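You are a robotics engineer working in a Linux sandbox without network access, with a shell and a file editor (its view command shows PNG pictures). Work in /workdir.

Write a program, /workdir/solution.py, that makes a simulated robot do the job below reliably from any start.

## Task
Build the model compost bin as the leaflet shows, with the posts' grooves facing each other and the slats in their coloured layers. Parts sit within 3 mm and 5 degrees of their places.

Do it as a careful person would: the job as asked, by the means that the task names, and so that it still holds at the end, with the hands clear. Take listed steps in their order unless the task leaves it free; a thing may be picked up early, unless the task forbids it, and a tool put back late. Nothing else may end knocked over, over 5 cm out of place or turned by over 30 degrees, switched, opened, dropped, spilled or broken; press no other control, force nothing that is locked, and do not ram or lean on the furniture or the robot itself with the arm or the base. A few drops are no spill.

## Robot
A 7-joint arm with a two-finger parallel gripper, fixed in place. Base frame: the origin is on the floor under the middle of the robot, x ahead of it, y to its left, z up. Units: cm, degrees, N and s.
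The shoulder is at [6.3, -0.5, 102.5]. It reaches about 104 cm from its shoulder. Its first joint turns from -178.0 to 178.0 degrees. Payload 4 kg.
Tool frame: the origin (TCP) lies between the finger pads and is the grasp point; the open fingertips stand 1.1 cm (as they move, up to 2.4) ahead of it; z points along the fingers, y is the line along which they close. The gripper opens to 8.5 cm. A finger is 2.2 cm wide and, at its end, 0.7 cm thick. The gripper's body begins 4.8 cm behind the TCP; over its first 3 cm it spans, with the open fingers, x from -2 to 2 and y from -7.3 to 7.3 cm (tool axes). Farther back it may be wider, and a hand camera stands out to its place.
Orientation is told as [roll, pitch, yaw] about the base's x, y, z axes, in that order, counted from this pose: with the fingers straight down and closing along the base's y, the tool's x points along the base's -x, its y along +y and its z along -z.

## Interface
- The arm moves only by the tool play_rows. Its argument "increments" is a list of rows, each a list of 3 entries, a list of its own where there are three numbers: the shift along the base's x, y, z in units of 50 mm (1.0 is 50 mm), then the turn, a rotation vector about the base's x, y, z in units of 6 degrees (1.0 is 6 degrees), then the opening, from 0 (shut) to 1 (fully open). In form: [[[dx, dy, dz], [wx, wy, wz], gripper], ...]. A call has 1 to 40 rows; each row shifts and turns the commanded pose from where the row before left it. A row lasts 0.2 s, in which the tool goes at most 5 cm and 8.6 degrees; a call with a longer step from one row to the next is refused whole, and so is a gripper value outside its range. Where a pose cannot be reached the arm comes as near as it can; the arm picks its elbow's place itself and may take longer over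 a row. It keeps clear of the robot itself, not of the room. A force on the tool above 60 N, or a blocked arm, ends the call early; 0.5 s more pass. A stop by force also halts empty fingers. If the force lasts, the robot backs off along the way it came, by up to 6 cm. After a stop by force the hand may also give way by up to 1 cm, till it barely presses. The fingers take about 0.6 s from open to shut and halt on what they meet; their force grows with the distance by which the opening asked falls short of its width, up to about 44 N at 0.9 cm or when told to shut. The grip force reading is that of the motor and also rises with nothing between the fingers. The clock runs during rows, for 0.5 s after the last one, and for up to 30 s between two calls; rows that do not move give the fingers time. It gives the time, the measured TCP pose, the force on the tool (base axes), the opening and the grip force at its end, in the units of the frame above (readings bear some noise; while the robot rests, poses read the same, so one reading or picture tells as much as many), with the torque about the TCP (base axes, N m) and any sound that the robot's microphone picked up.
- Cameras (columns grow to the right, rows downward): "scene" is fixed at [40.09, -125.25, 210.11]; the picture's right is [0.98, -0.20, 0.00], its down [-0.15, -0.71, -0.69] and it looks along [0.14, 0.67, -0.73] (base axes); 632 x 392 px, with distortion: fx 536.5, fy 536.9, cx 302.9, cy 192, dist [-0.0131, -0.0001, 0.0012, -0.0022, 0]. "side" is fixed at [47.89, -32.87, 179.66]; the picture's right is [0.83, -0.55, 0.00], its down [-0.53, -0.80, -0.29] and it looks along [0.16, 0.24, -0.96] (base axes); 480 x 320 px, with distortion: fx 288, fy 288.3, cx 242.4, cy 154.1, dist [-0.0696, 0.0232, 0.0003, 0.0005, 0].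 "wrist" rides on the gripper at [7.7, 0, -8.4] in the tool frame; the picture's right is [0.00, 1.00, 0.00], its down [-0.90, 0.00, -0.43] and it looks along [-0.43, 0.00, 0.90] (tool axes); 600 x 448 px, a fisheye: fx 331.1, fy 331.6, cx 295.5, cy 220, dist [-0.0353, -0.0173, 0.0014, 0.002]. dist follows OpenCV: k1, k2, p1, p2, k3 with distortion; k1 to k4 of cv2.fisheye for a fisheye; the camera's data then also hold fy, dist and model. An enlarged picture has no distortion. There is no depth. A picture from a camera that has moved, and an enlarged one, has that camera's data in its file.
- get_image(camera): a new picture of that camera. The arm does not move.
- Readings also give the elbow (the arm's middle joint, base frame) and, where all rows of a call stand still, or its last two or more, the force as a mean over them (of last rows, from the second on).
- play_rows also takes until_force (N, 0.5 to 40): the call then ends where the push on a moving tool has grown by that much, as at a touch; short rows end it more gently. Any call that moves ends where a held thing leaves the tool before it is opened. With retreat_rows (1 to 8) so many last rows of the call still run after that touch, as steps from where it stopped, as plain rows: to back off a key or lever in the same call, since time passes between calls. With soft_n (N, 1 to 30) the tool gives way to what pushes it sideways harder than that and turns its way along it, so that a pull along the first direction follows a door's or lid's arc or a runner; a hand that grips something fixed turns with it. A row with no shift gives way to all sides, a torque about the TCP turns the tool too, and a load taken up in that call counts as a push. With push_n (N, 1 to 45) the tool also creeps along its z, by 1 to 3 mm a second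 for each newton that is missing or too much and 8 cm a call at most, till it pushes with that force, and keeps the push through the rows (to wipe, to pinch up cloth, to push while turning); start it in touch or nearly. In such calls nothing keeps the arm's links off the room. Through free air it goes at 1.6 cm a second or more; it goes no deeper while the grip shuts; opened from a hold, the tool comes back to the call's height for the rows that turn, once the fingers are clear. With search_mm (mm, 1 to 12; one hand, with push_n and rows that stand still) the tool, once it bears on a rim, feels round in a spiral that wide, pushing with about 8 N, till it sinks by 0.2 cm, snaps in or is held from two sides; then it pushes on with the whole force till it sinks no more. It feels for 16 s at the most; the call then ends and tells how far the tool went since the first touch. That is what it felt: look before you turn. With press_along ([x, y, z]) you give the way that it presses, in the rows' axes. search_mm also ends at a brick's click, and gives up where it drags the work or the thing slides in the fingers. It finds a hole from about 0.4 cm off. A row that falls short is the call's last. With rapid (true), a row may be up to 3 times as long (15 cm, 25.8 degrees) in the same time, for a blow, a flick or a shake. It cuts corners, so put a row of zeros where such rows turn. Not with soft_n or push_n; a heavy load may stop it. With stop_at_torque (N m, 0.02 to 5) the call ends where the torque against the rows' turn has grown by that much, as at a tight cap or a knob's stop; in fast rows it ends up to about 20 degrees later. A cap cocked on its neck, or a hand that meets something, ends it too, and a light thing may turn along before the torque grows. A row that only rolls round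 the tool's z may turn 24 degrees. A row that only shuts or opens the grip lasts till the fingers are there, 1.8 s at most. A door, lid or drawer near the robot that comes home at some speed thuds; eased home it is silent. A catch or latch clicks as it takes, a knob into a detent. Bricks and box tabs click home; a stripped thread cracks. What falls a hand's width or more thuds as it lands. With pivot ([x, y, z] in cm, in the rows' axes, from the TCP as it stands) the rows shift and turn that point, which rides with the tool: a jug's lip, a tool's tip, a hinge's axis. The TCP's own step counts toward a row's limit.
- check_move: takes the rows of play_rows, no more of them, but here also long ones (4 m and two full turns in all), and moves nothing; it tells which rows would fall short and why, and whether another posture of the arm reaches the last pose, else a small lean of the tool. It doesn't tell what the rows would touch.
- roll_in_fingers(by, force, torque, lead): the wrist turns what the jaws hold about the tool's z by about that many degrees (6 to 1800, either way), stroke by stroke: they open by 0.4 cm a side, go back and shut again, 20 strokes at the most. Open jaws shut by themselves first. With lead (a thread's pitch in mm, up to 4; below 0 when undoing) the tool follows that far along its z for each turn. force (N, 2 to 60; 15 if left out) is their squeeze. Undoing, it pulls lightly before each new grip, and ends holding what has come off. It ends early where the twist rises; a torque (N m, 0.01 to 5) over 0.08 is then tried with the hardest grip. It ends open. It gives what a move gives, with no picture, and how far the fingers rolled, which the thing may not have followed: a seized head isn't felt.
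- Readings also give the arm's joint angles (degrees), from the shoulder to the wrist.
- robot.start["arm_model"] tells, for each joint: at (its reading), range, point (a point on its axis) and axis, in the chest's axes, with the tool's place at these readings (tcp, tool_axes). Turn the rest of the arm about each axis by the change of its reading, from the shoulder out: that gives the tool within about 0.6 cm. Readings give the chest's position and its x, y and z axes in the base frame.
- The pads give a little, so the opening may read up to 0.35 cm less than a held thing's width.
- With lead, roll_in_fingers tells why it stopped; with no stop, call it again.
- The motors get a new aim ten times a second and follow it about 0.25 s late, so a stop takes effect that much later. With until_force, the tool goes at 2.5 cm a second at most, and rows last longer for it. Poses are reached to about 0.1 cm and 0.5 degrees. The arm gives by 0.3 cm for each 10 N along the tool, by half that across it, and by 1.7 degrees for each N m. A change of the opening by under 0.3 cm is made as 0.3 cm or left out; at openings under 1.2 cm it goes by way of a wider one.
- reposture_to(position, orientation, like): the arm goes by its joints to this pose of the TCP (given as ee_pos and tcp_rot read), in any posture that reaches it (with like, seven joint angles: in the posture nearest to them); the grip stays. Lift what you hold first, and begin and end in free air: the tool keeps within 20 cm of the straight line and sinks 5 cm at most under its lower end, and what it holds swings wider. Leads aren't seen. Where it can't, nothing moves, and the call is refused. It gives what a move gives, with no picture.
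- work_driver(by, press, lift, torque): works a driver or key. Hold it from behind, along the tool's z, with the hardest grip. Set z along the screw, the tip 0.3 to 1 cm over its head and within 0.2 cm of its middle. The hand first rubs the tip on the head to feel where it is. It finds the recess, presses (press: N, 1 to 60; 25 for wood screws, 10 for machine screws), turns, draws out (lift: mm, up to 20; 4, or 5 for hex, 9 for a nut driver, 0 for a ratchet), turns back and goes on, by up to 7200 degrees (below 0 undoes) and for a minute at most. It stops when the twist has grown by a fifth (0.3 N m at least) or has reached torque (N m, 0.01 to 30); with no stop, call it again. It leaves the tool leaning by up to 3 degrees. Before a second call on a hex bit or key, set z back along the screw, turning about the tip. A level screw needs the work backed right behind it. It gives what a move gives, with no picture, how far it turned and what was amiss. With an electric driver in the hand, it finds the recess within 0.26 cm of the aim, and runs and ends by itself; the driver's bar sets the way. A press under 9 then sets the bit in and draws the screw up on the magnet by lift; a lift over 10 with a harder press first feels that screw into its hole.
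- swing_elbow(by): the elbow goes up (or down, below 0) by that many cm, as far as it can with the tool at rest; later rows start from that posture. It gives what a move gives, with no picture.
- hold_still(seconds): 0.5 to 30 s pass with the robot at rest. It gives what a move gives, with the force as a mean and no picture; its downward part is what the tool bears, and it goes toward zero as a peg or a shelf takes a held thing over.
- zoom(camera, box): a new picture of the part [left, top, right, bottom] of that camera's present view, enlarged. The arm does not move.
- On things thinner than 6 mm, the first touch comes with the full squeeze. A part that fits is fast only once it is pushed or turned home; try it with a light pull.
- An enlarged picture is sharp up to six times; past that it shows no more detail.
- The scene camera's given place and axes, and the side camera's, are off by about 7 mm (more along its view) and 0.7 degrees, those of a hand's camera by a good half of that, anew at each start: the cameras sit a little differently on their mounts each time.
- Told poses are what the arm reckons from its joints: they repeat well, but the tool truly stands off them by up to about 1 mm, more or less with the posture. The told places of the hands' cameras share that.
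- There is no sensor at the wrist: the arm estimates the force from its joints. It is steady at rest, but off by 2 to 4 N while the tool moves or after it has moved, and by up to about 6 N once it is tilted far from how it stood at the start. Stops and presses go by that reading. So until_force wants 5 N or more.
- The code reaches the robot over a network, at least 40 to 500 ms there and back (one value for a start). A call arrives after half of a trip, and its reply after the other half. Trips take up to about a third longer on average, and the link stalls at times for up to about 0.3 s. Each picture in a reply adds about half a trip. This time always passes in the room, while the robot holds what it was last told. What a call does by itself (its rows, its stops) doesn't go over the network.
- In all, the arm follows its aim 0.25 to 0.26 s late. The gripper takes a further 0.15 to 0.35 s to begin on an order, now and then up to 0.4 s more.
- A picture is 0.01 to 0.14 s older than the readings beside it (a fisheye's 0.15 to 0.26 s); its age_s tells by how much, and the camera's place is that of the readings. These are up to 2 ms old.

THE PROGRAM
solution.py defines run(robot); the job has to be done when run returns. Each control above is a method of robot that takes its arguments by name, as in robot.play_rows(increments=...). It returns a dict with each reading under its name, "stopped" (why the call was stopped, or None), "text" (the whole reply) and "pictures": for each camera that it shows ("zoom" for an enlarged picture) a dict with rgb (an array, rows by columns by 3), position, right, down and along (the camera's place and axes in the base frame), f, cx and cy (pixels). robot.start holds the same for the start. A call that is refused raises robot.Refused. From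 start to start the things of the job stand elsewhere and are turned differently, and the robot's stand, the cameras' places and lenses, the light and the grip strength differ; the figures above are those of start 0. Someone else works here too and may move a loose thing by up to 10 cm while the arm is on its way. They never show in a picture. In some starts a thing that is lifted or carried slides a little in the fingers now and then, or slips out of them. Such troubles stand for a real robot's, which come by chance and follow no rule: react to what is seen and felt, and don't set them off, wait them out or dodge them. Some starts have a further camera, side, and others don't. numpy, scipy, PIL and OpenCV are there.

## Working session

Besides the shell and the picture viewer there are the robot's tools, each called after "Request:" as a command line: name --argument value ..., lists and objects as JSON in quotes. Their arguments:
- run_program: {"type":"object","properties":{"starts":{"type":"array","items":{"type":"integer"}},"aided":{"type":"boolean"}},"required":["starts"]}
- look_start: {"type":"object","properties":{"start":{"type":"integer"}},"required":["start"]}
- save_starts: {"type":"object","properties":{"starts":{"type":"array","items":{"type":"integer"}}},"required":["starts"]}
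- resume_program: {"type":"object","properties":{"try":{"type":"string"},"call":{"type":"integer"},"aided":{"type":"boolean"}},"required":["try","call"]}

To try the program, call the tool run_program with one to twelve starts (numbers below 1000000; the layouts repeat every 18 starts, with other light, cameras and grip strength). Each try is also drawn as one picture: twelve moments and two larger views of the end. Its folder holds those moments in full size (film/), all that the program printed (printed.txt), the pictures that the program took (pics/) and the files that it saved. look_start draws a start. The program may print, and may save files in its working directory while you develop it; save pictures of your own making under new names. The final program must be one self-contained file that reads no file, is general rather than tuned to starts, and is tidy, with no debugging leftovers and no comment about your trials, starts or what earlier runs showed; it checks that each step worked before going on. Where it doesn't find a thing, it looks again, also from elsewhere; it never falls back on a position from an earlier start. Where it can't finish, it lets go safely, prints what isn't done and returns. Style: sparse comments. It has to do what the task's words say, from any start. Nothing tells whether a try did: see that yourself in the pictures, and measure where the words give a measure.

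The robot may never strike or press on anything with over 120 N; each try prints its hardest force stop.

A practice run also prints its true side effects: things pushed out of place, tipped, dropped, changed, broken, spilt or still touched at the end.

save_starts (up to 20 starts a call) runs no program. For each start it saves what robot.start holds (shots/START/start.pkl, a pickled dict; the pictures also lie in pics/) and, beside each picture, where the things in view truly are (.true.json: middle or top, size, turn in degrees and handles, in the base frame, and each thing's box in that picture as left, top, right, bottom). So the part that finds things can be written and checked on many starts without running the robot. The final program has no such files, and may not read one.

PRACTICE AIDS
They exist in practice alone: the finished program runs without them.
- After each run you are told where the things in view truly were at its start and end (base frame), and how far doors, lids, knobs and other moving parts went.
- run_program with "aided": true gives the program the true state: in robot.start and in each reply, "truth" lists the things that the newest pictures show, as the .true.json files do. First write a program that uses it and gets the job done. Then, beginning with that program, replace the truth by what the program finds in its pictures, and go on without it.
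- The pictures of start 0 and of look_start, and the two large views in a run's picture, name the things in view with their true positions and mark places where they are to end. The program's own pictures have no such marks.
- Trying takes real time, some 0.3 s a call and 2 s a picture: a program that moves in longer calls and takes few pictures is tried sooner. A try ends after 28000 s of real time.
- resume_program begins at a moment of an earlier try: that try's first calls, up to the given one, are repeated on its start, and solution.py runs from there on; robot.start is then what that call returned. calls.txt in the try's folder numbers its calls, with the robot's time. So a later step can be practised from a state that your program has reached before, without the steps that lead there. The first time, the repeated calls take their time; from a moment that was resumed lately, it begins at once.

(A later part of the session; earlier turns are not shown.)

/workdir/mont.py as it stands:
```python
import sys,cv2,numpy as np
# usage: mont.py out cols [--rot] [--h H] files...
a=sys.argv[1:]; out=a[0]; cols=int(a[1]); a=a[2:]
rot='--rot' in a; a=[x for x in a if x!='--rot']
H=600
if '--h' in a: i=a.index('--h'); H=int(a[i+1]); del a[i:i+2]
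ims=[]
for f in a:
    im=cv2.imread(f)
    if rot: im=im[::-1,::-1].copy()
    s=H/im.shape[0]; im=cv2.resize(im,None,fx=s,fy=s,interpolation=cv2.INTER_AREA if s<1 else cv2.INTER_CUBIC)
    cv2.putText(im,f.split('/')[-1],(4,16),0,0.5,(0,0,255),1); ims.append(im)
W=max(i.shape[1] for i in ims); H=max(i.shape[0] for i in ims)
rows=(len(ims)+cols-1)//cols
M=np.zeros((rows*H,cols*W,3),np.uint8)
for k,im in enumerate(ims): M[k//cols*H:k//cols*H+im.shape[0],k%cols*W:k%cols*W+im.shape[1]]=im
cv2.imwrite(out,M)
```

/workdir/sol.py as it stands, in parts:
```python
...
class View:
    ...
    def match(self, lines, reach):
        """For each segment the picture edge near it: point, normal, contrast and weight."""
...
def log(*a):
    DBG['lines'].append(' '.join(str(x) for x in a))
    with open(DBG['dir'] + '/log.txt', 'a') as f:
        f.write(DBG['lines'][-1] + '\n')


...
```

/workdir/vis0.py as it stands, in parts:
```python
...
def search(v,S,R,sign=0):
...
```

Request:
run_program --starts '[0,7,3,14]'

```text
start 0: the program ran to its end; ended at 1333 s after 641 calls; force stops 0; side effects: none; picture: runs/014_start0/film.png
truly, at the start (base frame, cm): compost bin base middle [64.1, -9.5, 75.1], turned -94.0 degrees; brown slat middle [73.5, 11.0, 76.0], turned -90.0 degrees; brown slat middle [78.5, 11.0, 76.0], turned -90.0 degrees; brown slat middle [53.5, 11.0, 76.0], turned -90.0 degrees; brown slat middle [58.5, 11.0, 76.0], turned -90.0 degrees; green slat middle [58.5, 26.7, 76.0], turned -90.0 degrees; green slat middle [63.5, 26.7, 76.0], turned -90.0 degrees; green slat middle [68.5, 26.7, 76.0], turned -90.0 degrees; green slat middle [68.5, 11.0, 76.0], turned -90.0 degrees; yellow slat middle [53.5, 26.7, 76.0], turned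 -90.0 degrees; yellow slat middle [78.5, 26.7, 76.0], turned -90.0 degrees; yellow slat middle [63.5, 11.0, 76.0], turned -90.0 degrees; yellow slat middle [73.5, 26.7, 76.0], turned -90.0 degrees; grooved post middle [53.0, -26.0, 79.9], turned -3.0 degrees; grooved post middle [52.7, -32.8, 79.9], turned -93.0 degrees; grooved post middle [52.3, -39.6, 79.9], turned 177.0 degrees
truly, at the end (base frame, cm): compost bin base middle [64.1, -9.5, 75.1], turned -94.0 degrees; brown slat middle [71.1, -9.9, 77.8], turned -93.0 degrees; brown slat middle [63.7, -16.5, 77.8], turned -3.0 degrees; brown slat middle [57.1, -9.0, 77.8], turned 87.0 degrees; brown slat middle [64.5, -2.5, 77.8], turned 176.0 degrees; green slat middle [63.7, -16.5, 81.0], turned -3.0 degrees; green slat middle [57.1, -9.0, 81.0], turned 87.0 degrees; green slat middle [71.1, -9.9, 81.0], turned -93.0 degrees; green slat middle [64.6, -2.5, 81.0], turned -3.0 degrees; yellow slat middle [63.7, -16.5, 84.2], turned 177.0 degrees; yellow slat middle [71.1, -9.9, 84.2], turned 87.0 degrees; yellow slat middle [57.1, -9.0, 84.2], turned 87.0 degrees; yellow slat middle [64.6, -2.5, 84.2], turned 176.0 degrees; grooved post middle [56.7, -16.1, 80.3], turned -3.0 degrees; grooved post middle [57.5, -2.0, 80.3], turned -94.0 degrees; grooved post middle [71.5, -2.9, 80.3], turned 177.0 degrees
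built 19 real 1333 s sim 1332.9 pics 120

start 7: the program ran to its end; ended at 1151 s after 473 calls; force stops 0; side effects: none; picture: runs/014_start7/film.png
truly, at the start (base frame, cm): compost bin base middle [52.3, -9.0, 75.1], turned -175.0 degrees; brown slat middle [58.5, 11.0, 76.0], turned -90.0 degrees; brown slat middle [63.5, 11.0, 76.0], turned -90.0 degrees; brown slat middle [38.5, 11.0, 76.0], turned -90.0 degrees; brown slat middle [43.5, 11.0, 76.0], turned -90.0 degrees; green slat middle [43.5, 26.7, 76.0], turned -90.0 degrees; green slat middle [48.5, 26.7, 76.0], turned -90.0 degrees; green slat middle [53.5, 26.7, 76.0], turned -90.0 degrees; green slat middle [53.5, 11.0, 76.0], turned -90.0 degrees; yellow slat middle [38.5, 26.7, 76.0], turned -90.0 degrees; yellow slat middle [63.5, 26.7, 76.0], turned -90.0 degrees; yellow slat middle [48.5, 11.0, 76.0], turned -90.0 degrees; yellow slat middle [58.5, 26.7, 76.0], turned -90.0 degrees; grooved post middle [38.7, -25.9, 79.9], turned -8.0 degrees; grooved post middle [37.7, -32.6, 79.9], turned -98.0 degrees; grooved post middle [36.8, -39.3, 79.9], turned 172.0 degrees
truly, at the end (base frame, cm): compost bin base middle [52.3, -9.0, 75.1], turned -175.0 degrees; brown slat middle [59.3, -8.4, 77.8], turned 95.0 degrees; brown slat middle [53.0, -16.0, 77.8], turned -174.0 degrees; brown slat middle [45.4, -9.8, 77.8], turned 95.0 degrees; brown slat middle [51.7, -2.1, 77.8], turned -175.0 degrees; green slat middle [45.4, -9.7, 81.0], turned 95.0 degrees; green slat middle [59.3, -8.4, 81.0], turned 95.0 degrees; green slat middle [53.0, -16.0, 81.0], turned -174.0 degrees; green slat middle [51.7, -2.1, 81.0], turned -175.0 degrees; yellow slat middle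 [38.5, 26.7, 76.0], turned -90.0 degrees; yellow slat middle [63.5, 26.8, 76.0], turned -90.0 degrees; yellow slat middle [48.5, 11.0, 76.0], turned -90.0 degrees; yellow slat middle [58.5, 26.7, 76.0], turned -90.0 degrees; grooved post middle [44.7, -2.7, 80.3], turned -85.0 degrees; grooved post middle [58.7, -1.5, 80.4], turned -175.0 degrees; grooved post middle [59.9, -15.3, 80.3], turned 95.0 degrees
Not done: the yellow slat did not come up
built 13 real 1091 s sim 1151.3 pics 84

start 3: the program ran to its end; ended at 1218 s after 553 calls; force stops 0; side effects: none; picture: runs/014_start3/film.png
truly, at the start (base frame, cm): compost bin base middle [56.6, -9.6, 75.1], turned 90.0 degrees; brown slat middle [68.5, 11.0, 76.0], turned -90.0 degrees; brown slat middle [73.5, 11.0, 76.0], turned -90.0 degrees; brown slat middle [48.5, 11.0, 76.0], turned -90.0 degrees; brown slat middle [53.5, 11.0, 76.0], turned -90.0 degrees; green slat middle [53.5, 26.7, 76.0], turned -90.0 degrees; green slat middle [58.5, 26.7, 76.0], turned -90.0 degrees; green slat middle [63.5, 26.7, 76.0], turned -90.0 degrees; green slat middle [63.5, 11.0, 76.0], turned -90.0 degrees; yellow slat middle [48.5, 26.7, 76.0], turned -90.0 degrees; yellow slat middle [73.5, 26.7, 76.0], turned -90.0 degrees; yellow slat middle [58.5, 11.0, 76.0], turned -90.0 degrees; yellow slat middle [68.5, 26.7, 76.0], turned -90.0 degrees; grooved post middle [48.4, -27.2, 79.9], turned -4.0 degrees; grooved post middle [48.0, -34.0, 79.9], turned -94.0 degrees; grooved post middle [47.5, -40.8, 79.9], turned 176.0 degrees
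truly, at the end (base frame, cm): compost bin base middle [56.6, -9.6, 75.1], turned 90.0 degrees; brown slat middle [63.6, -9.6, 77.8], turned -90.0 degrees; brown slat middle [56.7, -16.6, 77.8], turned 0.0 degrees; brown slat middle [56.6, -2.7, 77.8], turned 0.0 degrees; brown slat middle [49.6, -9.7, 77.8], turned -89.0 degrees; green slat middle [49.6, -9.7, 81.0], turned 90.0 degrees; green slat middle [63.6, -9.6, 81.0], turned -90.0 degrees; green slat middle [56.7, -16.6, 81.0], turned -180.0 degrees; green slat middle [56.6, -2.7, 81.0], turned 0.0 degrees; yellow slat middle [49.6, -9.6, 84.2], turned 90.0 degrees; yellow slat middle [56.7, -16.6, 84.2], turned -180.0 degrees; yellow slat middle [56.7, -2.7, 84.2], turned -180.0 degrees; yellow slat middle [63.7, -9.6, 84.2], turned -90.0 degrees; grooved post middle [49.5, -2.7, 80.3], turned -89.0 degrees; grooved post middle [63.6, -2.6, 80.4], turned -180.0 degrees; grooved post middle [63.7, -16.6, 80.3], turned 90.0 degrees
Not done: the hand met something on the way to the lid
built 17 real 1174 s sim 1217.6 pics 104

start 14: the program ran to its end; ended at 619 s after 285 calls; force stops 0; side effects: none; picture: runs/014_start14/film.png
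truly, at the start (base frame, cm): compost bin base middle [65.0, -20.6, 75.1], turned -86.0 degrees; brown slat middle [73.5, 1.0, 76.0], turned -90.0 degrees; brown slat middle [78.5, 1.0, 76.0], turned -90.0 degrees; brown slat middle [53.5, 1.0, 76.0], turned -90.0 degrees; brown slat middle [58.5, 1.0, 76.0], turned -90.0 degrees; green slat middle [58.5, 16.7, 76.0], turned -90.0 degrees; green slat middle [63.5, 16.7, 76.0], turned -90.0 degrees; green slat middle [68.5, 16.7, 76.0], turned -90.0 degrees; green slat middle [68.5, 1.0, 76.0], turned -90.0 degrees; yellow slat middle [53.5, 16.7, 76.0], turned -90.0 degrees; yellow slat middle [78.5, 16.7, 76.0], turned -90.0 degrees; yellow slat middle [63.5, 1.0, 76.0], turned -90.0 degrees; yellow slat middle [73.5, 16.7, 76.0], turned -90.0 degrees; grooved post middle [52.7, -36.8, 79.9], turned 0.0 degrees; grooved post middle [52.6, -43.6, 79.9], turned -90.0 degrees; grooved post middle [52.6, -50.4, 79.9], turned 180.0 degrees
truly, at the end (base frame, cm): compost bin base middle [65.0, -20.6, 75.1], turned -86.0 degrees; brown slat middle [65.6, -27.6, 77.8], turned -175.0 degrees; brown slat middle [78.5, 1.0, 76.0], turned -90.0 degrees; brown slat middle [64.5, -13.7, 77.8], turned -175.0 degrees; brown slat middle [72.1, -20.1, 77.8], turned -86.0 degrees; green slat middle [58.5, 16.7, 76.0], turned -90.0 degrees; green slat middle [63.5, 16.7, 76.0], turned -90.0 degrees; green slat middle [68.5, 16.7, 76.0], turned -90.0 degrees; green slat middle [68.5, 1.0, 76.0], turned -90.0 degrees; yellow slat middle [53.5, 16.7, 76.0], turned -90.0 degrees; yellow slat middle [78.5, 16.7, 76.0], turned -90.0 degrees; yellow slat middle [63.5, 1.0, 76.0], turned -90.0 degrees; yellow slat middle [73.5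, 16.7, 76.0], turned -90.0 degrees; grooved post middle [57.5, -14.2, 80.3], turned -86.0 degrees; grooved post middle [71.5, -13.1, 80.3], turned -176.0 degrees; grooved post middle [72.5, -27.1, 80.3], turned 94.0 degrees
Not done: the hand cannot take the brown slat
built 8 real 628 s sim 618.5 pics 54
```

```bash
cd /workdir; cat > summ.py <<'EOF'
import sys,re
for r in sys.argv[1:]:
    print('#####',r)
    for l in open(r+'/log.txt'):
        l=l.rstrip()
        m=re.search(r'lowered to (\S+) (.*)',l)
        bad=m and (float(m[1])>0.3 or m[2]!='(0, 0)')
        sh=re.match(r'  \[\d+\] .* share (\S+)',l)
        if '!!' in l or 'TROUBLE' in l or bad or l.startswith('== None') or 'thermometer' in l and l.startswith('==') or (sh and float(sh[1])<0.7) or ('tight' in l and float(l.split()[3])>float(l.split()[1])+0.04): print(l[:200])
EOF
python summ.py runs/014_start*; tail -22 runs/014_start0/log.txt | cut -c1-170; tail -7 runs/014_start7/log.txt| cut -c1-250; tail -5 runs/014_start3/log.txt| cut -c1-250
```

```text
##### runs/014_start0
     tight 0.83 loose 0.92 [-0.03  0.    0.12  0.08  0.63  0.12]
  lowered to 1.31 (0, 0)
== None brown slat [78.53 11.13 74.43] cost 4.4 leans 30 30 [0.79 0.   4.23] t 589.5 real 634
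  [041] refit slot share 0.53 shot 60 [58.53 11.07 75.43] 90.0 moved [-0.   -0.06  0.01 -0.    0.05 -0.1 ]
     tight 0.73 loose 0.78 [ 0.13  0.03  0.74  0.35  2.93 -0.18]
  [065] refit green slat share 0.68 shot 82 [57.23 -9.02 79.65] -93.4 moved [ 0.04 -0.01  0.25 -0.19 -0.16 -0.06]
== None thermometer [ 68.53 -30.85  77.1 ] cost 4.4 leans 15 2 [-1.22 -0.33  0.87] t 1207.6 real 1222
== ('thermometer',) thermometer [ 62.08 -39.06  77.06] cost 4.9 leans 65 12 [-0.27  0.    2.26] t 1271.8 real 1273
     tight 0.44 loose 0.90 [-0.01 -0.02 -0.24  0.44  1.7   0.33]
##### runs/014_start14
  [023] refit brown slat share 0.58 shot 40 [73.58  0.98 74.54] 89.7 moved [ 0.01 -0.08  0.08 -0.12 -0.   -0.32]
  [024] refit brown slat share 0.52 shot 40 [73.48  0.99 74.52] 90.0 moved [-0.09 -0.07  0.05 -0.1  -0.   -0.03]
  [034] refit brown slat share 0.52 shot 50 [53.46  1.01 74.46] 90.4 moved [-0.04 -0.04  0.03 -0.08 -0.01  0.32]
  [035] refit brown slat share 0.52 shot 50 [53.48  1.   74.48] 90.0 moved [-0.01 -0.04  0.05 -0.1  -0.01 -0.11]
     tight 0.71 loose 0.81 [-0.01 -0.    0.02  0.04 -0.53  0.04]
##### runs/014_start3
     tight 0.81 loose 0.93 [-0.03  0.    0.1  -0.02 -0.    0.09]
     tight 0.82 loose 0.88 [-0.02  0.    0.08 -0.   -0.1  -0.06]
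  lowered to 1.42 (0, 0)
     tight 0.84 loose 0.90 [-0.01  0.    0.04  0.01  0.11 -0.05]
   !! t 1216.2 stopped in row 11: the force on the tool changed by as much as was asked; the commanded pose now lies on the row's line, as far along as the tool got []
##### runs/014_start7
     tight 0.70 loose 0.79 [-0.03  0.    0.1   0.   -0.22  0.  ]
  [038] refit brown slat share 0.58 shot 56 [38.47 10.99 74.42] 90.0 moved [-0.02  0.03  0.02  0.02 -0.01 -0.16]
  [039] refit brown slat share 0.60 shot 56 [38.48 10.99 74.42] 89.8 moved [-0.01  0.03  0.02  0.02 -0.01 -0.37]
     tight 0.79 loose 0.93 [-0.07 -0.    0.32 -0.   -1.29 -0.01]
     tight 0.61 loose 0.83 [-0.01 -0.02  0.24  0.13  3.95  0.12]
  lowered to 6.17 (0, 0)
     tight 0.56 loose 0.73 [ 0.5   0.02  0.4  -0.09  5.52 -0.17]
  [062] refit green slat share 0.57 shot 79 [43.52 26.69 74.45] 90.0 moved [ 0.02  0.04 -0.02 -0.06 -0.01  0.03]
   !! t 1151.3 stopped in row 6: the held thing left the tool; the commanded pose is now the measured one ['stopped in row 6: the held thing left the tool; the commanded pose is now the measured one']
    h -0.25 [ 0.08  0.04  0.19 -0.02 -0.22  0.12] [-1.6 -1.   4.2] [0.27, -0.29, 0.11]
  lowered to -0.12 (0, 0)
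  [097] thermometer share 0.80 shot 116 [ 62.08 -39.06  77.06] -163.9 moved [ 0.01  0.01  0.04  3.11  0.03 -0.19]
  placed [ -0.14   0.15   0.04 -12.26  -7.95   2.  ]
== ('thermometer',) thermometer [ 62.08 -39.06  77.06] cost 4.9 leans 65 12 [-0.27  0.    2.26] t 1271.8 real 1273
   elbow [-84.9  72.5 -60.9  66.9 -11.4  52.   94.3]
  [098] refit thermometer share 0.83 shot 117 [ 62.17 -39.02  76.87] -151.7 moved [ 0.08  0.04 -0.19  0.36 -0.27  0.59]
  closed 3.55 43.6 [-0.3  0.   0.5] [ 0.11  0.06  0.04  0.19 -0.29 -0.12]
   off [0.13 0.04 0.13] [-0.41 -0.07  0.08] [ -5.   43.6  27.7  47.6 -29.6  96.3 -69.2]
  [099] refit tube share 0.97 shot 118 [64.12 -9.31 74.83] 92.7 moved [-0.02  0.02  0.1   0.1  -0.02 -0.  ]
     tight 0.44 loose 0.90 [-0.01 -0.02 -0.24  0.44  1.7   0.33]
  [100] grip thermometer share 0.90 shot 119 [64.11 -9.31 98.92] 86.1 moved [-0.09 -0.02 -0.22  0.28  1.77  0.41]
   settled 1 0.005
    h 6.55 [-0.06 -0.01 -0.03 -0.07 -0.08  0.07] [-0.7 -1.1  1.2] [0.17, -0.22, 0.16]
    h 4.95 [-0.04  0.01 -0.12 -0.17 -0.07  0.07] [ 0.6 -0.7  0.4] [0.22, -0.13, 0.11]
    h 3.35 [-0.04 -0.03 -0.08 -0.17 -0.07  0.07] [ 0.5 -0.4  1. ] [0.02, 0.09, 0.07]
    h 1.75 [-0.06 -0.03 -0.09 -0.17 -0.07  0.07] [-0.1 -1.2  0.2] [0.01, 0.01, -0.01]
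    h -0.25 [ 0.03 -0.06  0.37  0.13  0.01  0.09] [-1.7 -2.2  9. ] [-0.06, -0.19, 0.0]
  lowered to 0.21 (0, 0)
   off [-0.08  0.02 -0.14] [0.01 0.1  0.02] [ -1.4  45.3  25.   62.9 -31.1  81.  -66. ]
  [101] refit thermometer share 0.95 shot 120 [64.1  -9.46 89.19] 86.5 moved [-0.03 -0.12 -0.02  0.36  0.16 -0.  ]
  placed [-0.03 -0.12 -0.02  0.36  0.16 -0.  ]
  lowered to -0.02 (0, 0)
  [067] refit green slat share 1.00 shot 83 [45.37 -9.71 79.56] -84.8 moved [-0.03 -0.01  0.08 -0.14 -0.01  0.03]
  placed [-0.03 -0.01  0.08 -0.14 -0.01  0.03]
== ('slat', 0, 2) yellow slat [63.48 26.66 74.5 ] cost 0.1 leans 0 0 [0.   0.   3.82] t 1124.1 real 1072
  [068] refit yellow slat share 1.00 shot 84 [63.53 26.71 74.48] 90.1 moved [ 0.05  0.05 -0.02 -0.02 -0.01  0.03]
  closed 0.61 29.1 [-1.2  0.7  2.5] [-0.01 -0.04 -0.02  0.28  0.08  0.32]
   !! t 1151.3 stopped in row 6: the held thing left the tool; the commanded pose is now the measured one ['stopped in row 6: the held thing left the tool; the commanded pose is now the measured one']
  [084] refit yellow slat share 0.98 shot 103 [49.64 -9.64 82.94] -89.5 moved [-0.03 -0.01  0.29 -0.19  0.    0.16]
  placed [-0.03 -0.01  0.29 -0.19  0.    0.16]
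== ('lid',) lid [ 61.   -44.62  75.6 ] cost 0.1 leans 0 0 [0.   0.   3.33] t 1201.1 real 1161
  [085] refit lid share 0.97 shot 104 [ 60.98 -44.59  75.62] 14.1 moved [-0.01  0.03  0.03  0.    0.01 -0.02]
   !! t 1216.2 stopped in row 11: the force on the tool changed by as much as was asked; the commanded pose now lies on the row's line, as far along as the tool got []
```

View /workdir/runs/014_start0/film.png

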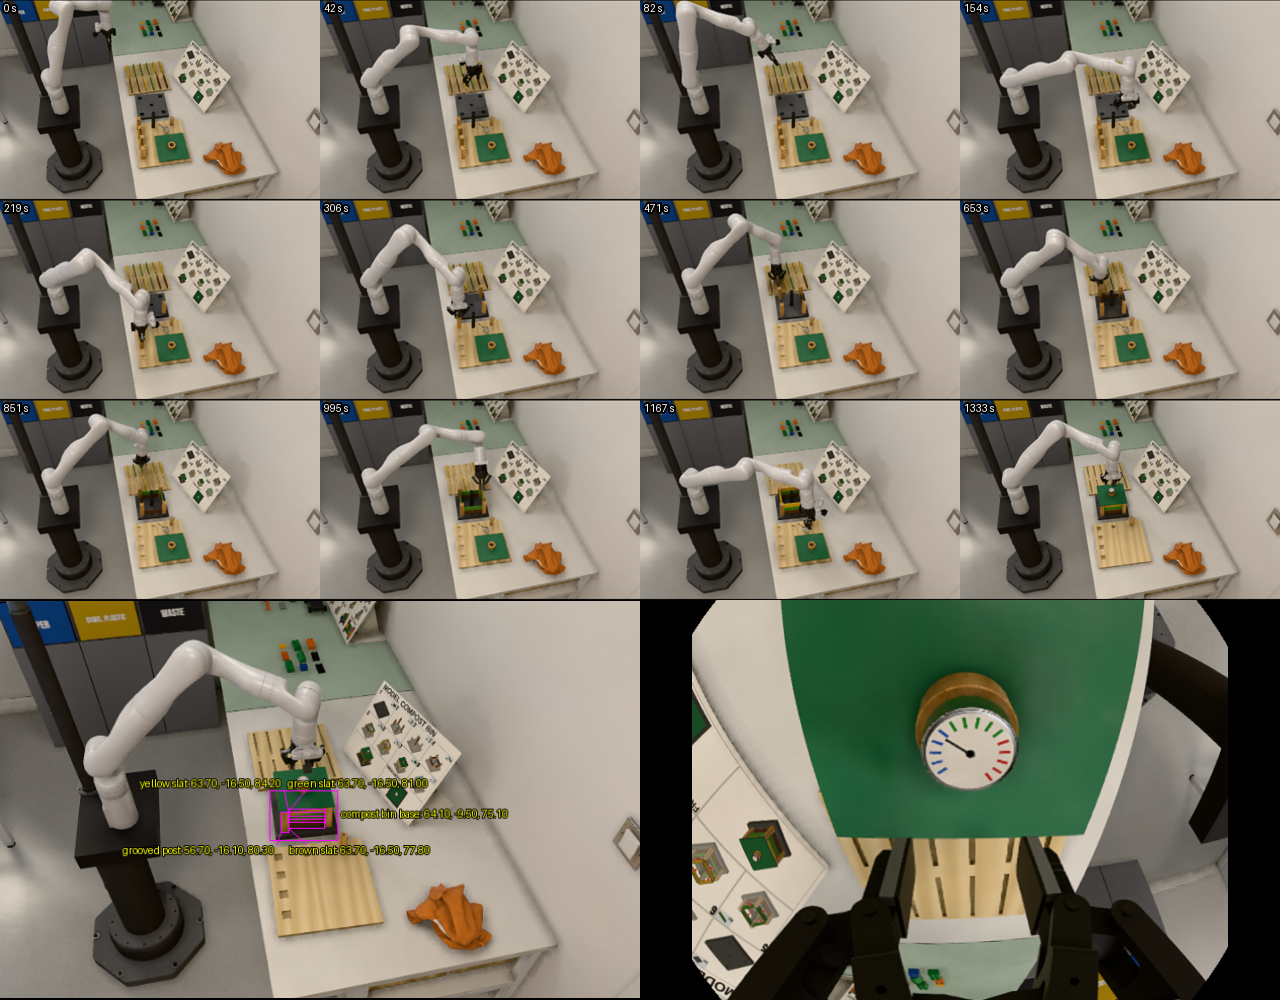

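```bash
cd /workdir && ls runs/014_start3/film; tail -8 runs/014_start3/calls.txt; grep closed runs/014_start7/log.txt | awk '{printf "%s/%s ",$2,$3}'; echo;  grep closed runs/014_start3/log.txt | awk '{printf "%s/%s ",$2,$3}'; f=$(ls runs/014_start3/film/* | tail -3); python mont.py view/a.png 2 --h 450 runs/014_start3/f085.jpg $f
```

```text
00_0s.png
01_40s.png
02_84s.png
03_106s.png
04_199s.png
05_286s.png
06_401s.png
07_553s.png
08_773s.png
09_904s.png
10_1057s.png
11_1218s.png
546 1201.4 s zoom
547 1204.2 s play_rows
548 1209.4 s play_rows
549 1210.9 s play_rows
550 1211.2 s zoom
551 1213.3 s play_rows
552 1216.2 s play_rows
553 1217.6 s play_rows
2.41/30.8 2.41/30.8 2.41/30.6 2.41/31.2 2.16/30.7 0.61/29.2 0.61/29.5 0.61/29.4 0.61/30.2 0.61/30.0 0.61/29.5 0.61/30.7 0.61/29.2 0.61/29.1 
2.4/42.5 2.4/42.9 2.4/43.5 2.4/43.3 2.19/43.0 0.59/41.2 0.59/41.0 0.59/41.4 0.59/41.4 0.59/41.2 0.59/41.0 0.59/41.0 0.59/41.4 0.59/41.8 0.59/41.8 0.59/41.1 0.59/41.5 
```

View /workdir/runs/014_start3/film.png

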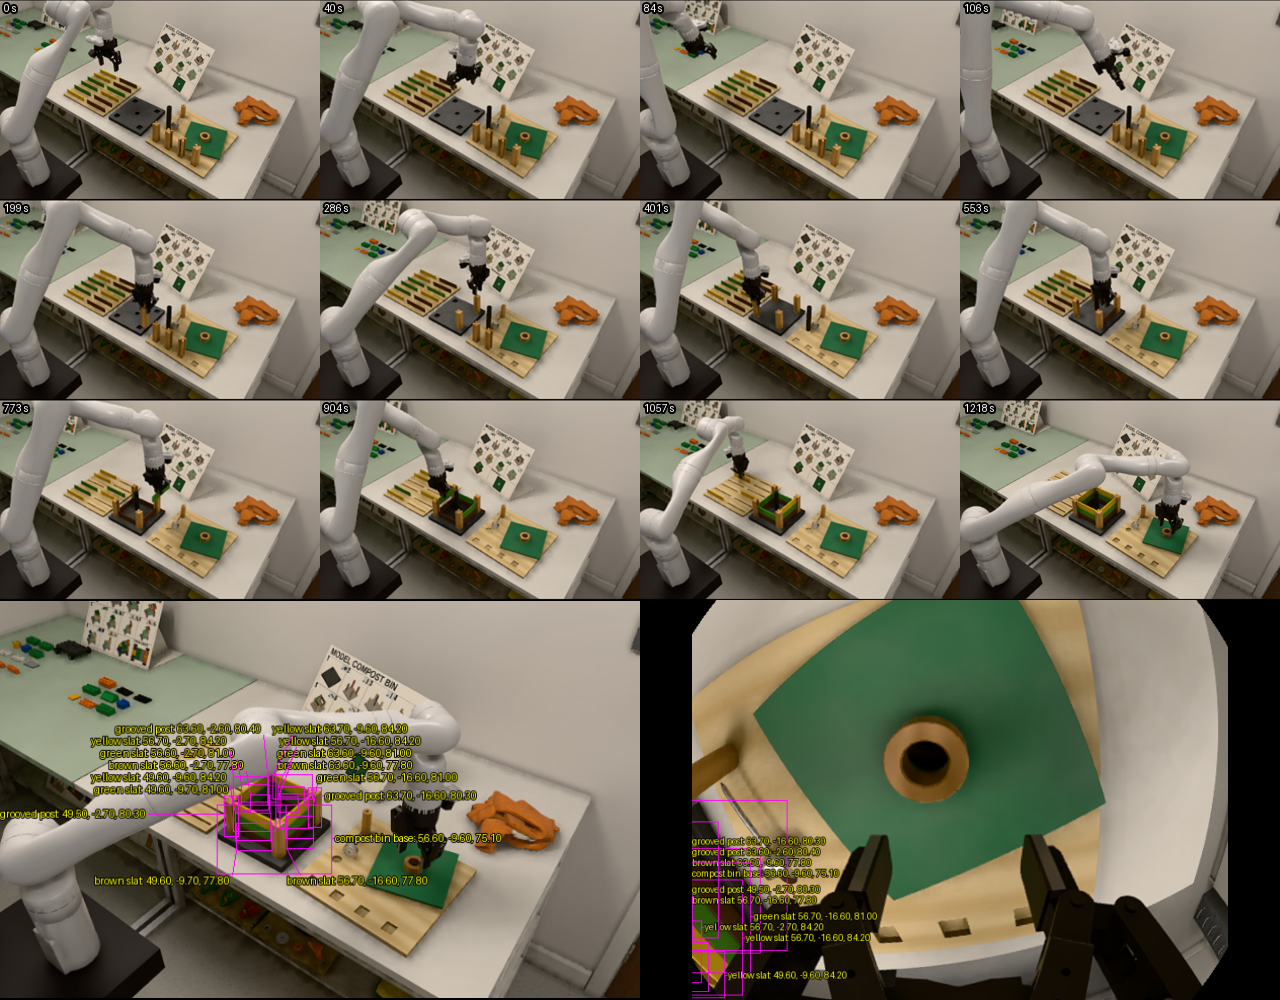

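```bash
cd /workdir && python - <<'EOF'
import cv2,numpy as np
r='runs/014_start3/'
ims=[cv2.imread(r+'film/'+f) for f in ('00_0s.png','10_1057s.png','11_1218s.png')]
print(ims[0].shape)
c=[cv2.resize(i[190:350,300:520],None,fx=2.5,fy=2.5,interpolation=cv2.INTER_CUBIC) for i in ims]
cv2.imwrite('view/a.png',np.hstack(c+[cv2.resize(cv2.imread(r+'f085.jpg'),(400,400))]))
EOF
grep -n "lid" runs/014_start3/log.txt | cut -c1-200
```

```text
(400, 640, 3)
7:  (refit lid share 0.93) [ 61.   -44.62  75.6 ] 14.2
53:  [002] survey ['base', 'brown slat', 'brown slat', 'brown slat', 'brown slat', 'green slat', 'green slat', 'green slat', 'green slat', 'holder', 'lid', 'post', 'post', 'post', 'post', 'rack', 'the
320:== ('lid',) lid [ 61.   -44.62  75.6 ] cost 0.1 leans 0 0 [0.   0.   3.33] t 1201.1 real 1161
321:  [085] refit lid share 0.97 shot 104 [ 60.98 -44.59  75.62] 14.1 moved [-0.01  0.03  0.03  0.    0.01 -0.02]
```

View /workdir/view/a.png

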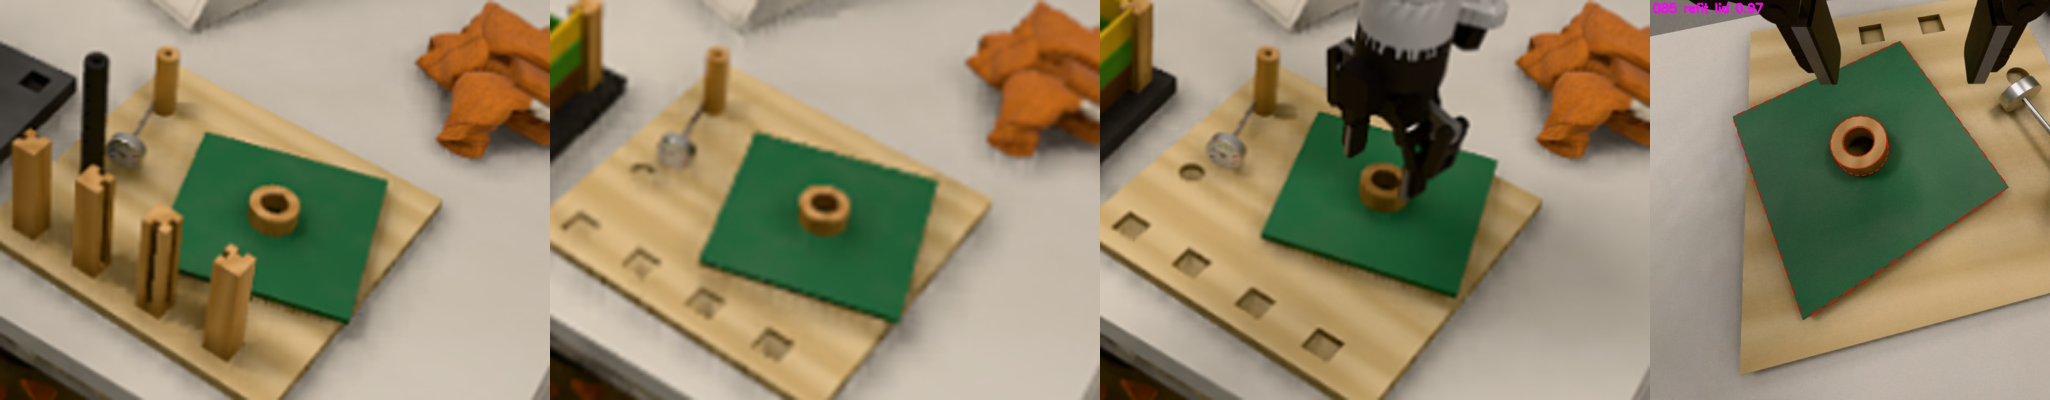

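```bash
cd /workdir && for s in 0 7 3 14; do echo $s; grep -B1 "grip .*slat" runs/014_start$s/log.txt | grep -v "refit\|^--\|off" | sed 's/shot.*moved//' | cut -c1-100; done; grep -A12 "tight 0.61" runs/014_start7/log.txt | cut -c1-150
```

```text
0
     tight 0.92 loose 0.89 [-0.02  0.    0.03  0.04 -0.52  0.04]
  [028] grip brown slat share 0.92  [-0.   -0.03 -0.01 -0.39 -0.07  0.04]
     tight 0.79 loose 0.82 [-0.11 -0.    0.17  0.24 -1.6   0.05]
  [033] grip brown slat share 0.79  [-0.06 -0.08  0.02  0.06 -0.17 -0.01]
     tight 0.95 loose 0.97 [-0.04 -0.    0.07  0.12 -1.3   0.11]
  [038] grip brown slat share 0.95  [-0.04 -0.05 -0.1  -0.51 -0.35  0.02]
     tight 0.94 loose 0.97 [-0.   -0.01 -0.12  0.02 -1.62  0.11]
  [043] grip brown slat share 0.94  [-0.05  0.01 -0.   -0.39 -0.04 -0.05]
     tight 0.92 loose 0.79 [-0.03 -0.    0.06  0.08 -0.97  0.08]
  [048] grip brown slat share 0.92  [ 0.08 -0.05 -0.03 -0.29 -0.13  0.  ]
     tight 0.80 loose 0.80 [-0.02  0.    0.04  0.03 -0.53  0.03]
  [053] grip green slat share 0.80  [-0.03 -0.05  0.06 -0.3   0.11  0.06]
     tight 0.73 loose 0.78 [ 0.13  0.03  0.74  0.35  2.93 -0.18]
  [058] grip green slat share 0.78  [ 0.01 -0.    0.79  0.24  2.86 -0.14]
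     tight 0.73 loose 0.73 [-0.03 -0.    0.06  0.09 -1.01  0.08]
  [063] grip green slat share 0.73  [-0.07 -0.08  0.03 -0.2   0.01 -0.06]
     tight 0.75 loose 0.75 [-0.11 -0.    0.24  0.26 -4.5   0.38]
  [069] grip green slat share 0.75  [ 0.07 -0.06 -0.03 -0.13 -0.12 -0.06]
     tight 0.71 loose 0.72 [-0.16  0.05  0.85  0.34  7.73 -0.36]
  [074] grip yellow slat share 0.71  [-0.06 -0.06  0.    0.11 -0.    0.12]
     tight 0.78 loose 0.80 [-0.01  0.04  0.99  0.61  2.46 -0.15]
  [079] grip yellow slat share 0.78  [ 0.03 -0.07 -0.01 -0.06 -0.15 -0.05]
     tight 0.75 loose 0.77 [-0.03  0.    0.04  0.05 -0.37  0.04]
  [084] grip yellow slat share 0.75  [-0.05 -0.09 -0.03 -0.11 -0.33  0.02]
     tight 0.75 loose 0.75 [-0.01  0.    0.01  0.01 -0.13  0.01]
  [089] grip yellow slat share 0.75  [-0.   -0.1  -0.03 -0.14 -0.21 -0.02]
7
     tight 0.78 loose 0.78 [-0.05 -0.    0.1   0.01 -0.66  0.01]
  [026] grip brown slat share 0.78  [-0.05 -0.01 -0.01  0.06 -0.26 -0.04]
     tight 0.92 loose 0.94 [-0.05 -0.    0.09  0.01 -1.44 -0.01]
  [031] grip brown slat share 0.92  [ 0.   -0.01 -0.02 -0.   -0.11 -0.03]
     tight 0.75 loose 0.75 [-0.04 -0.    0.08  0.01 -0.54 -0.  ]
  [036] grip brown slat share 0.75  [-0.07 -0.03 -0.06 -0.03 -0.58 -0.05]
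     tight 0.86 loose 0.89 [ -0.23  -0.    -0.2   -0.04 -13.05   0.07]
  [042] grip brown slat share 0.86  [-0.01 -0.    0.08  0.    0.11 -0.01]
     tight 0.91 loose 0.92 [-0.1  -0.    0.08  0.   -0.2   0.  ]
  [047] grip green slat share 0.91  [-0.   -0.01 -0.01 -0.   -0.03 -0.03]
     tight 0.79 loose 0.93 [-0.07 -0.    0.32 -0.   -1.29 -0.01]
  [052] grip green slat share 0.93  [-0.01 -0.01  0.35  0.   -1.33 -0.02]
     tight 0.61 loose 0.83 [-0.01 -0.02  0.24  0.13  3.95  0.12]
  [057] grip green slat share 0.83  [-0.25 -0.01  0.14 -0.01  3.87 -0.08]
     tight 0.56 loose 0.73 [ 0.5   0.02  0.4  -0.09  5.52 -0.17]
  [060] grip green slat share 0.73  [ 0.11  0.01  0.24 -0.01  5.55 -0.02]
     tight 0.90 loose 0.91 [-0.02 -0.    0.03  0.   -0.47 -0.  ]
  [066] grip green slat share 0.90  [ 0.03  0.   -0.01  0.02 -0.06 -0.06]
3
     tight 0.92 loose 0.92 [-0.02 -0.    0.08  0.01 -1.13  0.01]
  [028] grip brown slat share 0.92  [-0.04  0.05  0.04  0.05 -0.05 -0.02]
     tight 0.94 loose 0.94 [-0.02  0.    0.05  0.   -0.85  0.  ]
  [033] grip brown slat share 0.94  [-0.   -0.   -0.02  0.01 -0.09 -0.  ]
  [038] grip brown slat share 1.00  [-0.02  0.    0.02  0.04 -0.02 -0.08]
     tight 0.89 loose 0.89 [-0.02 -0.    0.04  0.   -0.57  0.  ]
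  [043] grip brown slat share 0.89  [ 0.01  0.03 -0.06  0.04 -0.19  0.03]
     tight 0.94 loose 0.96 [-0.01 -0.    0.03  0.   -0.56  0.01]
  [048] grip green slat share 0.94  [ 0.06  0.06 -0.03  0.07 -0.06 -0.06]
     tight 0.89 loose 0.92 [-0.08 -0.    0.27  0.02 -2.33  0.05]
  [053] grip green slat share 0.89  [-0.07 -0.02  0.03 -0.02 -0.07 -0.04]
     tight 0.91 loose 0.91 [ 0.02 -0.   -0.05 -0.    0.61 -0.  ]
  [058] grip green slat share 0.91  [ 0.01  0.03 -0.01  0.05  0.02  0.01]
  [063] grip green slat share 1.00  [ 0.06 -0.   -0.03  0.04 -0.12 -0.11]
     tight 0.90 loose 0.93 [-0.01 -0.   -0.    0.07 -0.19  0.02]
  [068] grip yellow slat share 0.90  [ 0.01  0.05  0.01  0.08  0.02 -0.04]
     tight 0.92 loose 0.92 [-0.    0.    0.01 -0.   -0.08  0.  ]
  [073] grip yellow slat share 0.92  [-0.    0.04 -0.05  0.16 -0.33  0.01]
     tight 0.90 loose 0.93 [ 0.18 -0.   -0.15  0.01  0.29  0.01]
  [078] grip yellow slat share 0.90  [ 0.11  0.02 -0.05  0.06 -0.06 -0.09]
     tight 0.92 loose 0.92 [-0.01  0.    0.01  0.   -0.22  0.  ]
  [083] grip yellow slat share 0.92  [ 0.05 -0.01 -0.04  0.05 -0.37 -0.06]
14
     tight 0.76 loose 0.80 [ 0.03  0.   -0.04 -0.06  0.83 -0.04]
  [027] grip brown slat share 0.76  [ 0.08  0.02 -0.    0.17  0.04 -0.07]
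     tight 0.90 loose 0.90 [-0.01 -0.    0.02  0.01 -0.35  0.01]
  [032] grip brown slat share 0.90  [ 0.01  0.01 -0.06  0.09 -0.17 -0.23]
     tight 0.71 loose 0.81 [-0.01 -0.    0.02  0.04 -0.53  0.04]
  [038] grip brown slat share 0.81  [ 0.05  0.02 -0.08  0.07 -0.75  0.08]
     tight 0.61 loose 0.83 [-0.01 -0.02  0.24  0.13  3.95  0.12]
  [057] grip green slat share 0.83 shot 74 [ 51.37   1.41 100.57] 5.9 moved [-0.25 -0.01  0.14 -0.01  3.87 -0.08]
   settled 7 0.041
    h 5.95 [ 0.16 -0.12  0.16 -0.04 -0.57  0.23] [-1.9  0.1  5.8] [-0.02, -0.28, 0.22]
  lowered to 6.17 (0, 0)
  [058] refit post share 0.93 shot 75 [58.61 -1.5  74.71] -175.1 moved [-0.02 -0.01  0.01  0.04 -0.02 -0.14]
  [059] refit post share 0.98 shot 76 [44.66 -2.78 74.75] -84.8 moved [ 0.02 -0.06  0.01  0.03 -0.   -0.19]
     tight 0.56 loose 0.73 [ 0.5   0.02  0.4  -0.09  5.52 -0.17]
  [060] grip green slat share 0.73 shot 77 [51.68  1.34 96.36] 5.0 moved [ 0.11  0.01  0.24 -0.01  5.55 -0.02]
   settled 5 0.027
    h 5.95 [ 0.12 -0.06 -0.08  0.3  -0.19  0.06] [-0.7 -0.5  3.8] [0.11, -0.03, 0.12]
    h 4.35 [ 0.09 -0.02 -0.11  0.3  -0.19  0.06] [-0.1  1.   2.7] [-0.14, -0.18, 0.28]
    h 2.75 [ 0.11 -0.07 -0.1   0.3  -0.19  0.06] [0.1 2.2 2.3] [-0.12, 0.0, 0.39]
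```

```bash
cd /workdir && python mont.py view/a.png 3 --h 600 runs/014_start0/f058.jpg runs/014_start0/f074.jpg runs/014_start7/f042.jpg runs/014_start7/f047.jpg runs/014_start7/f057.jpg runs/014_start7/f060.jpg
```

```text
(no output)
```

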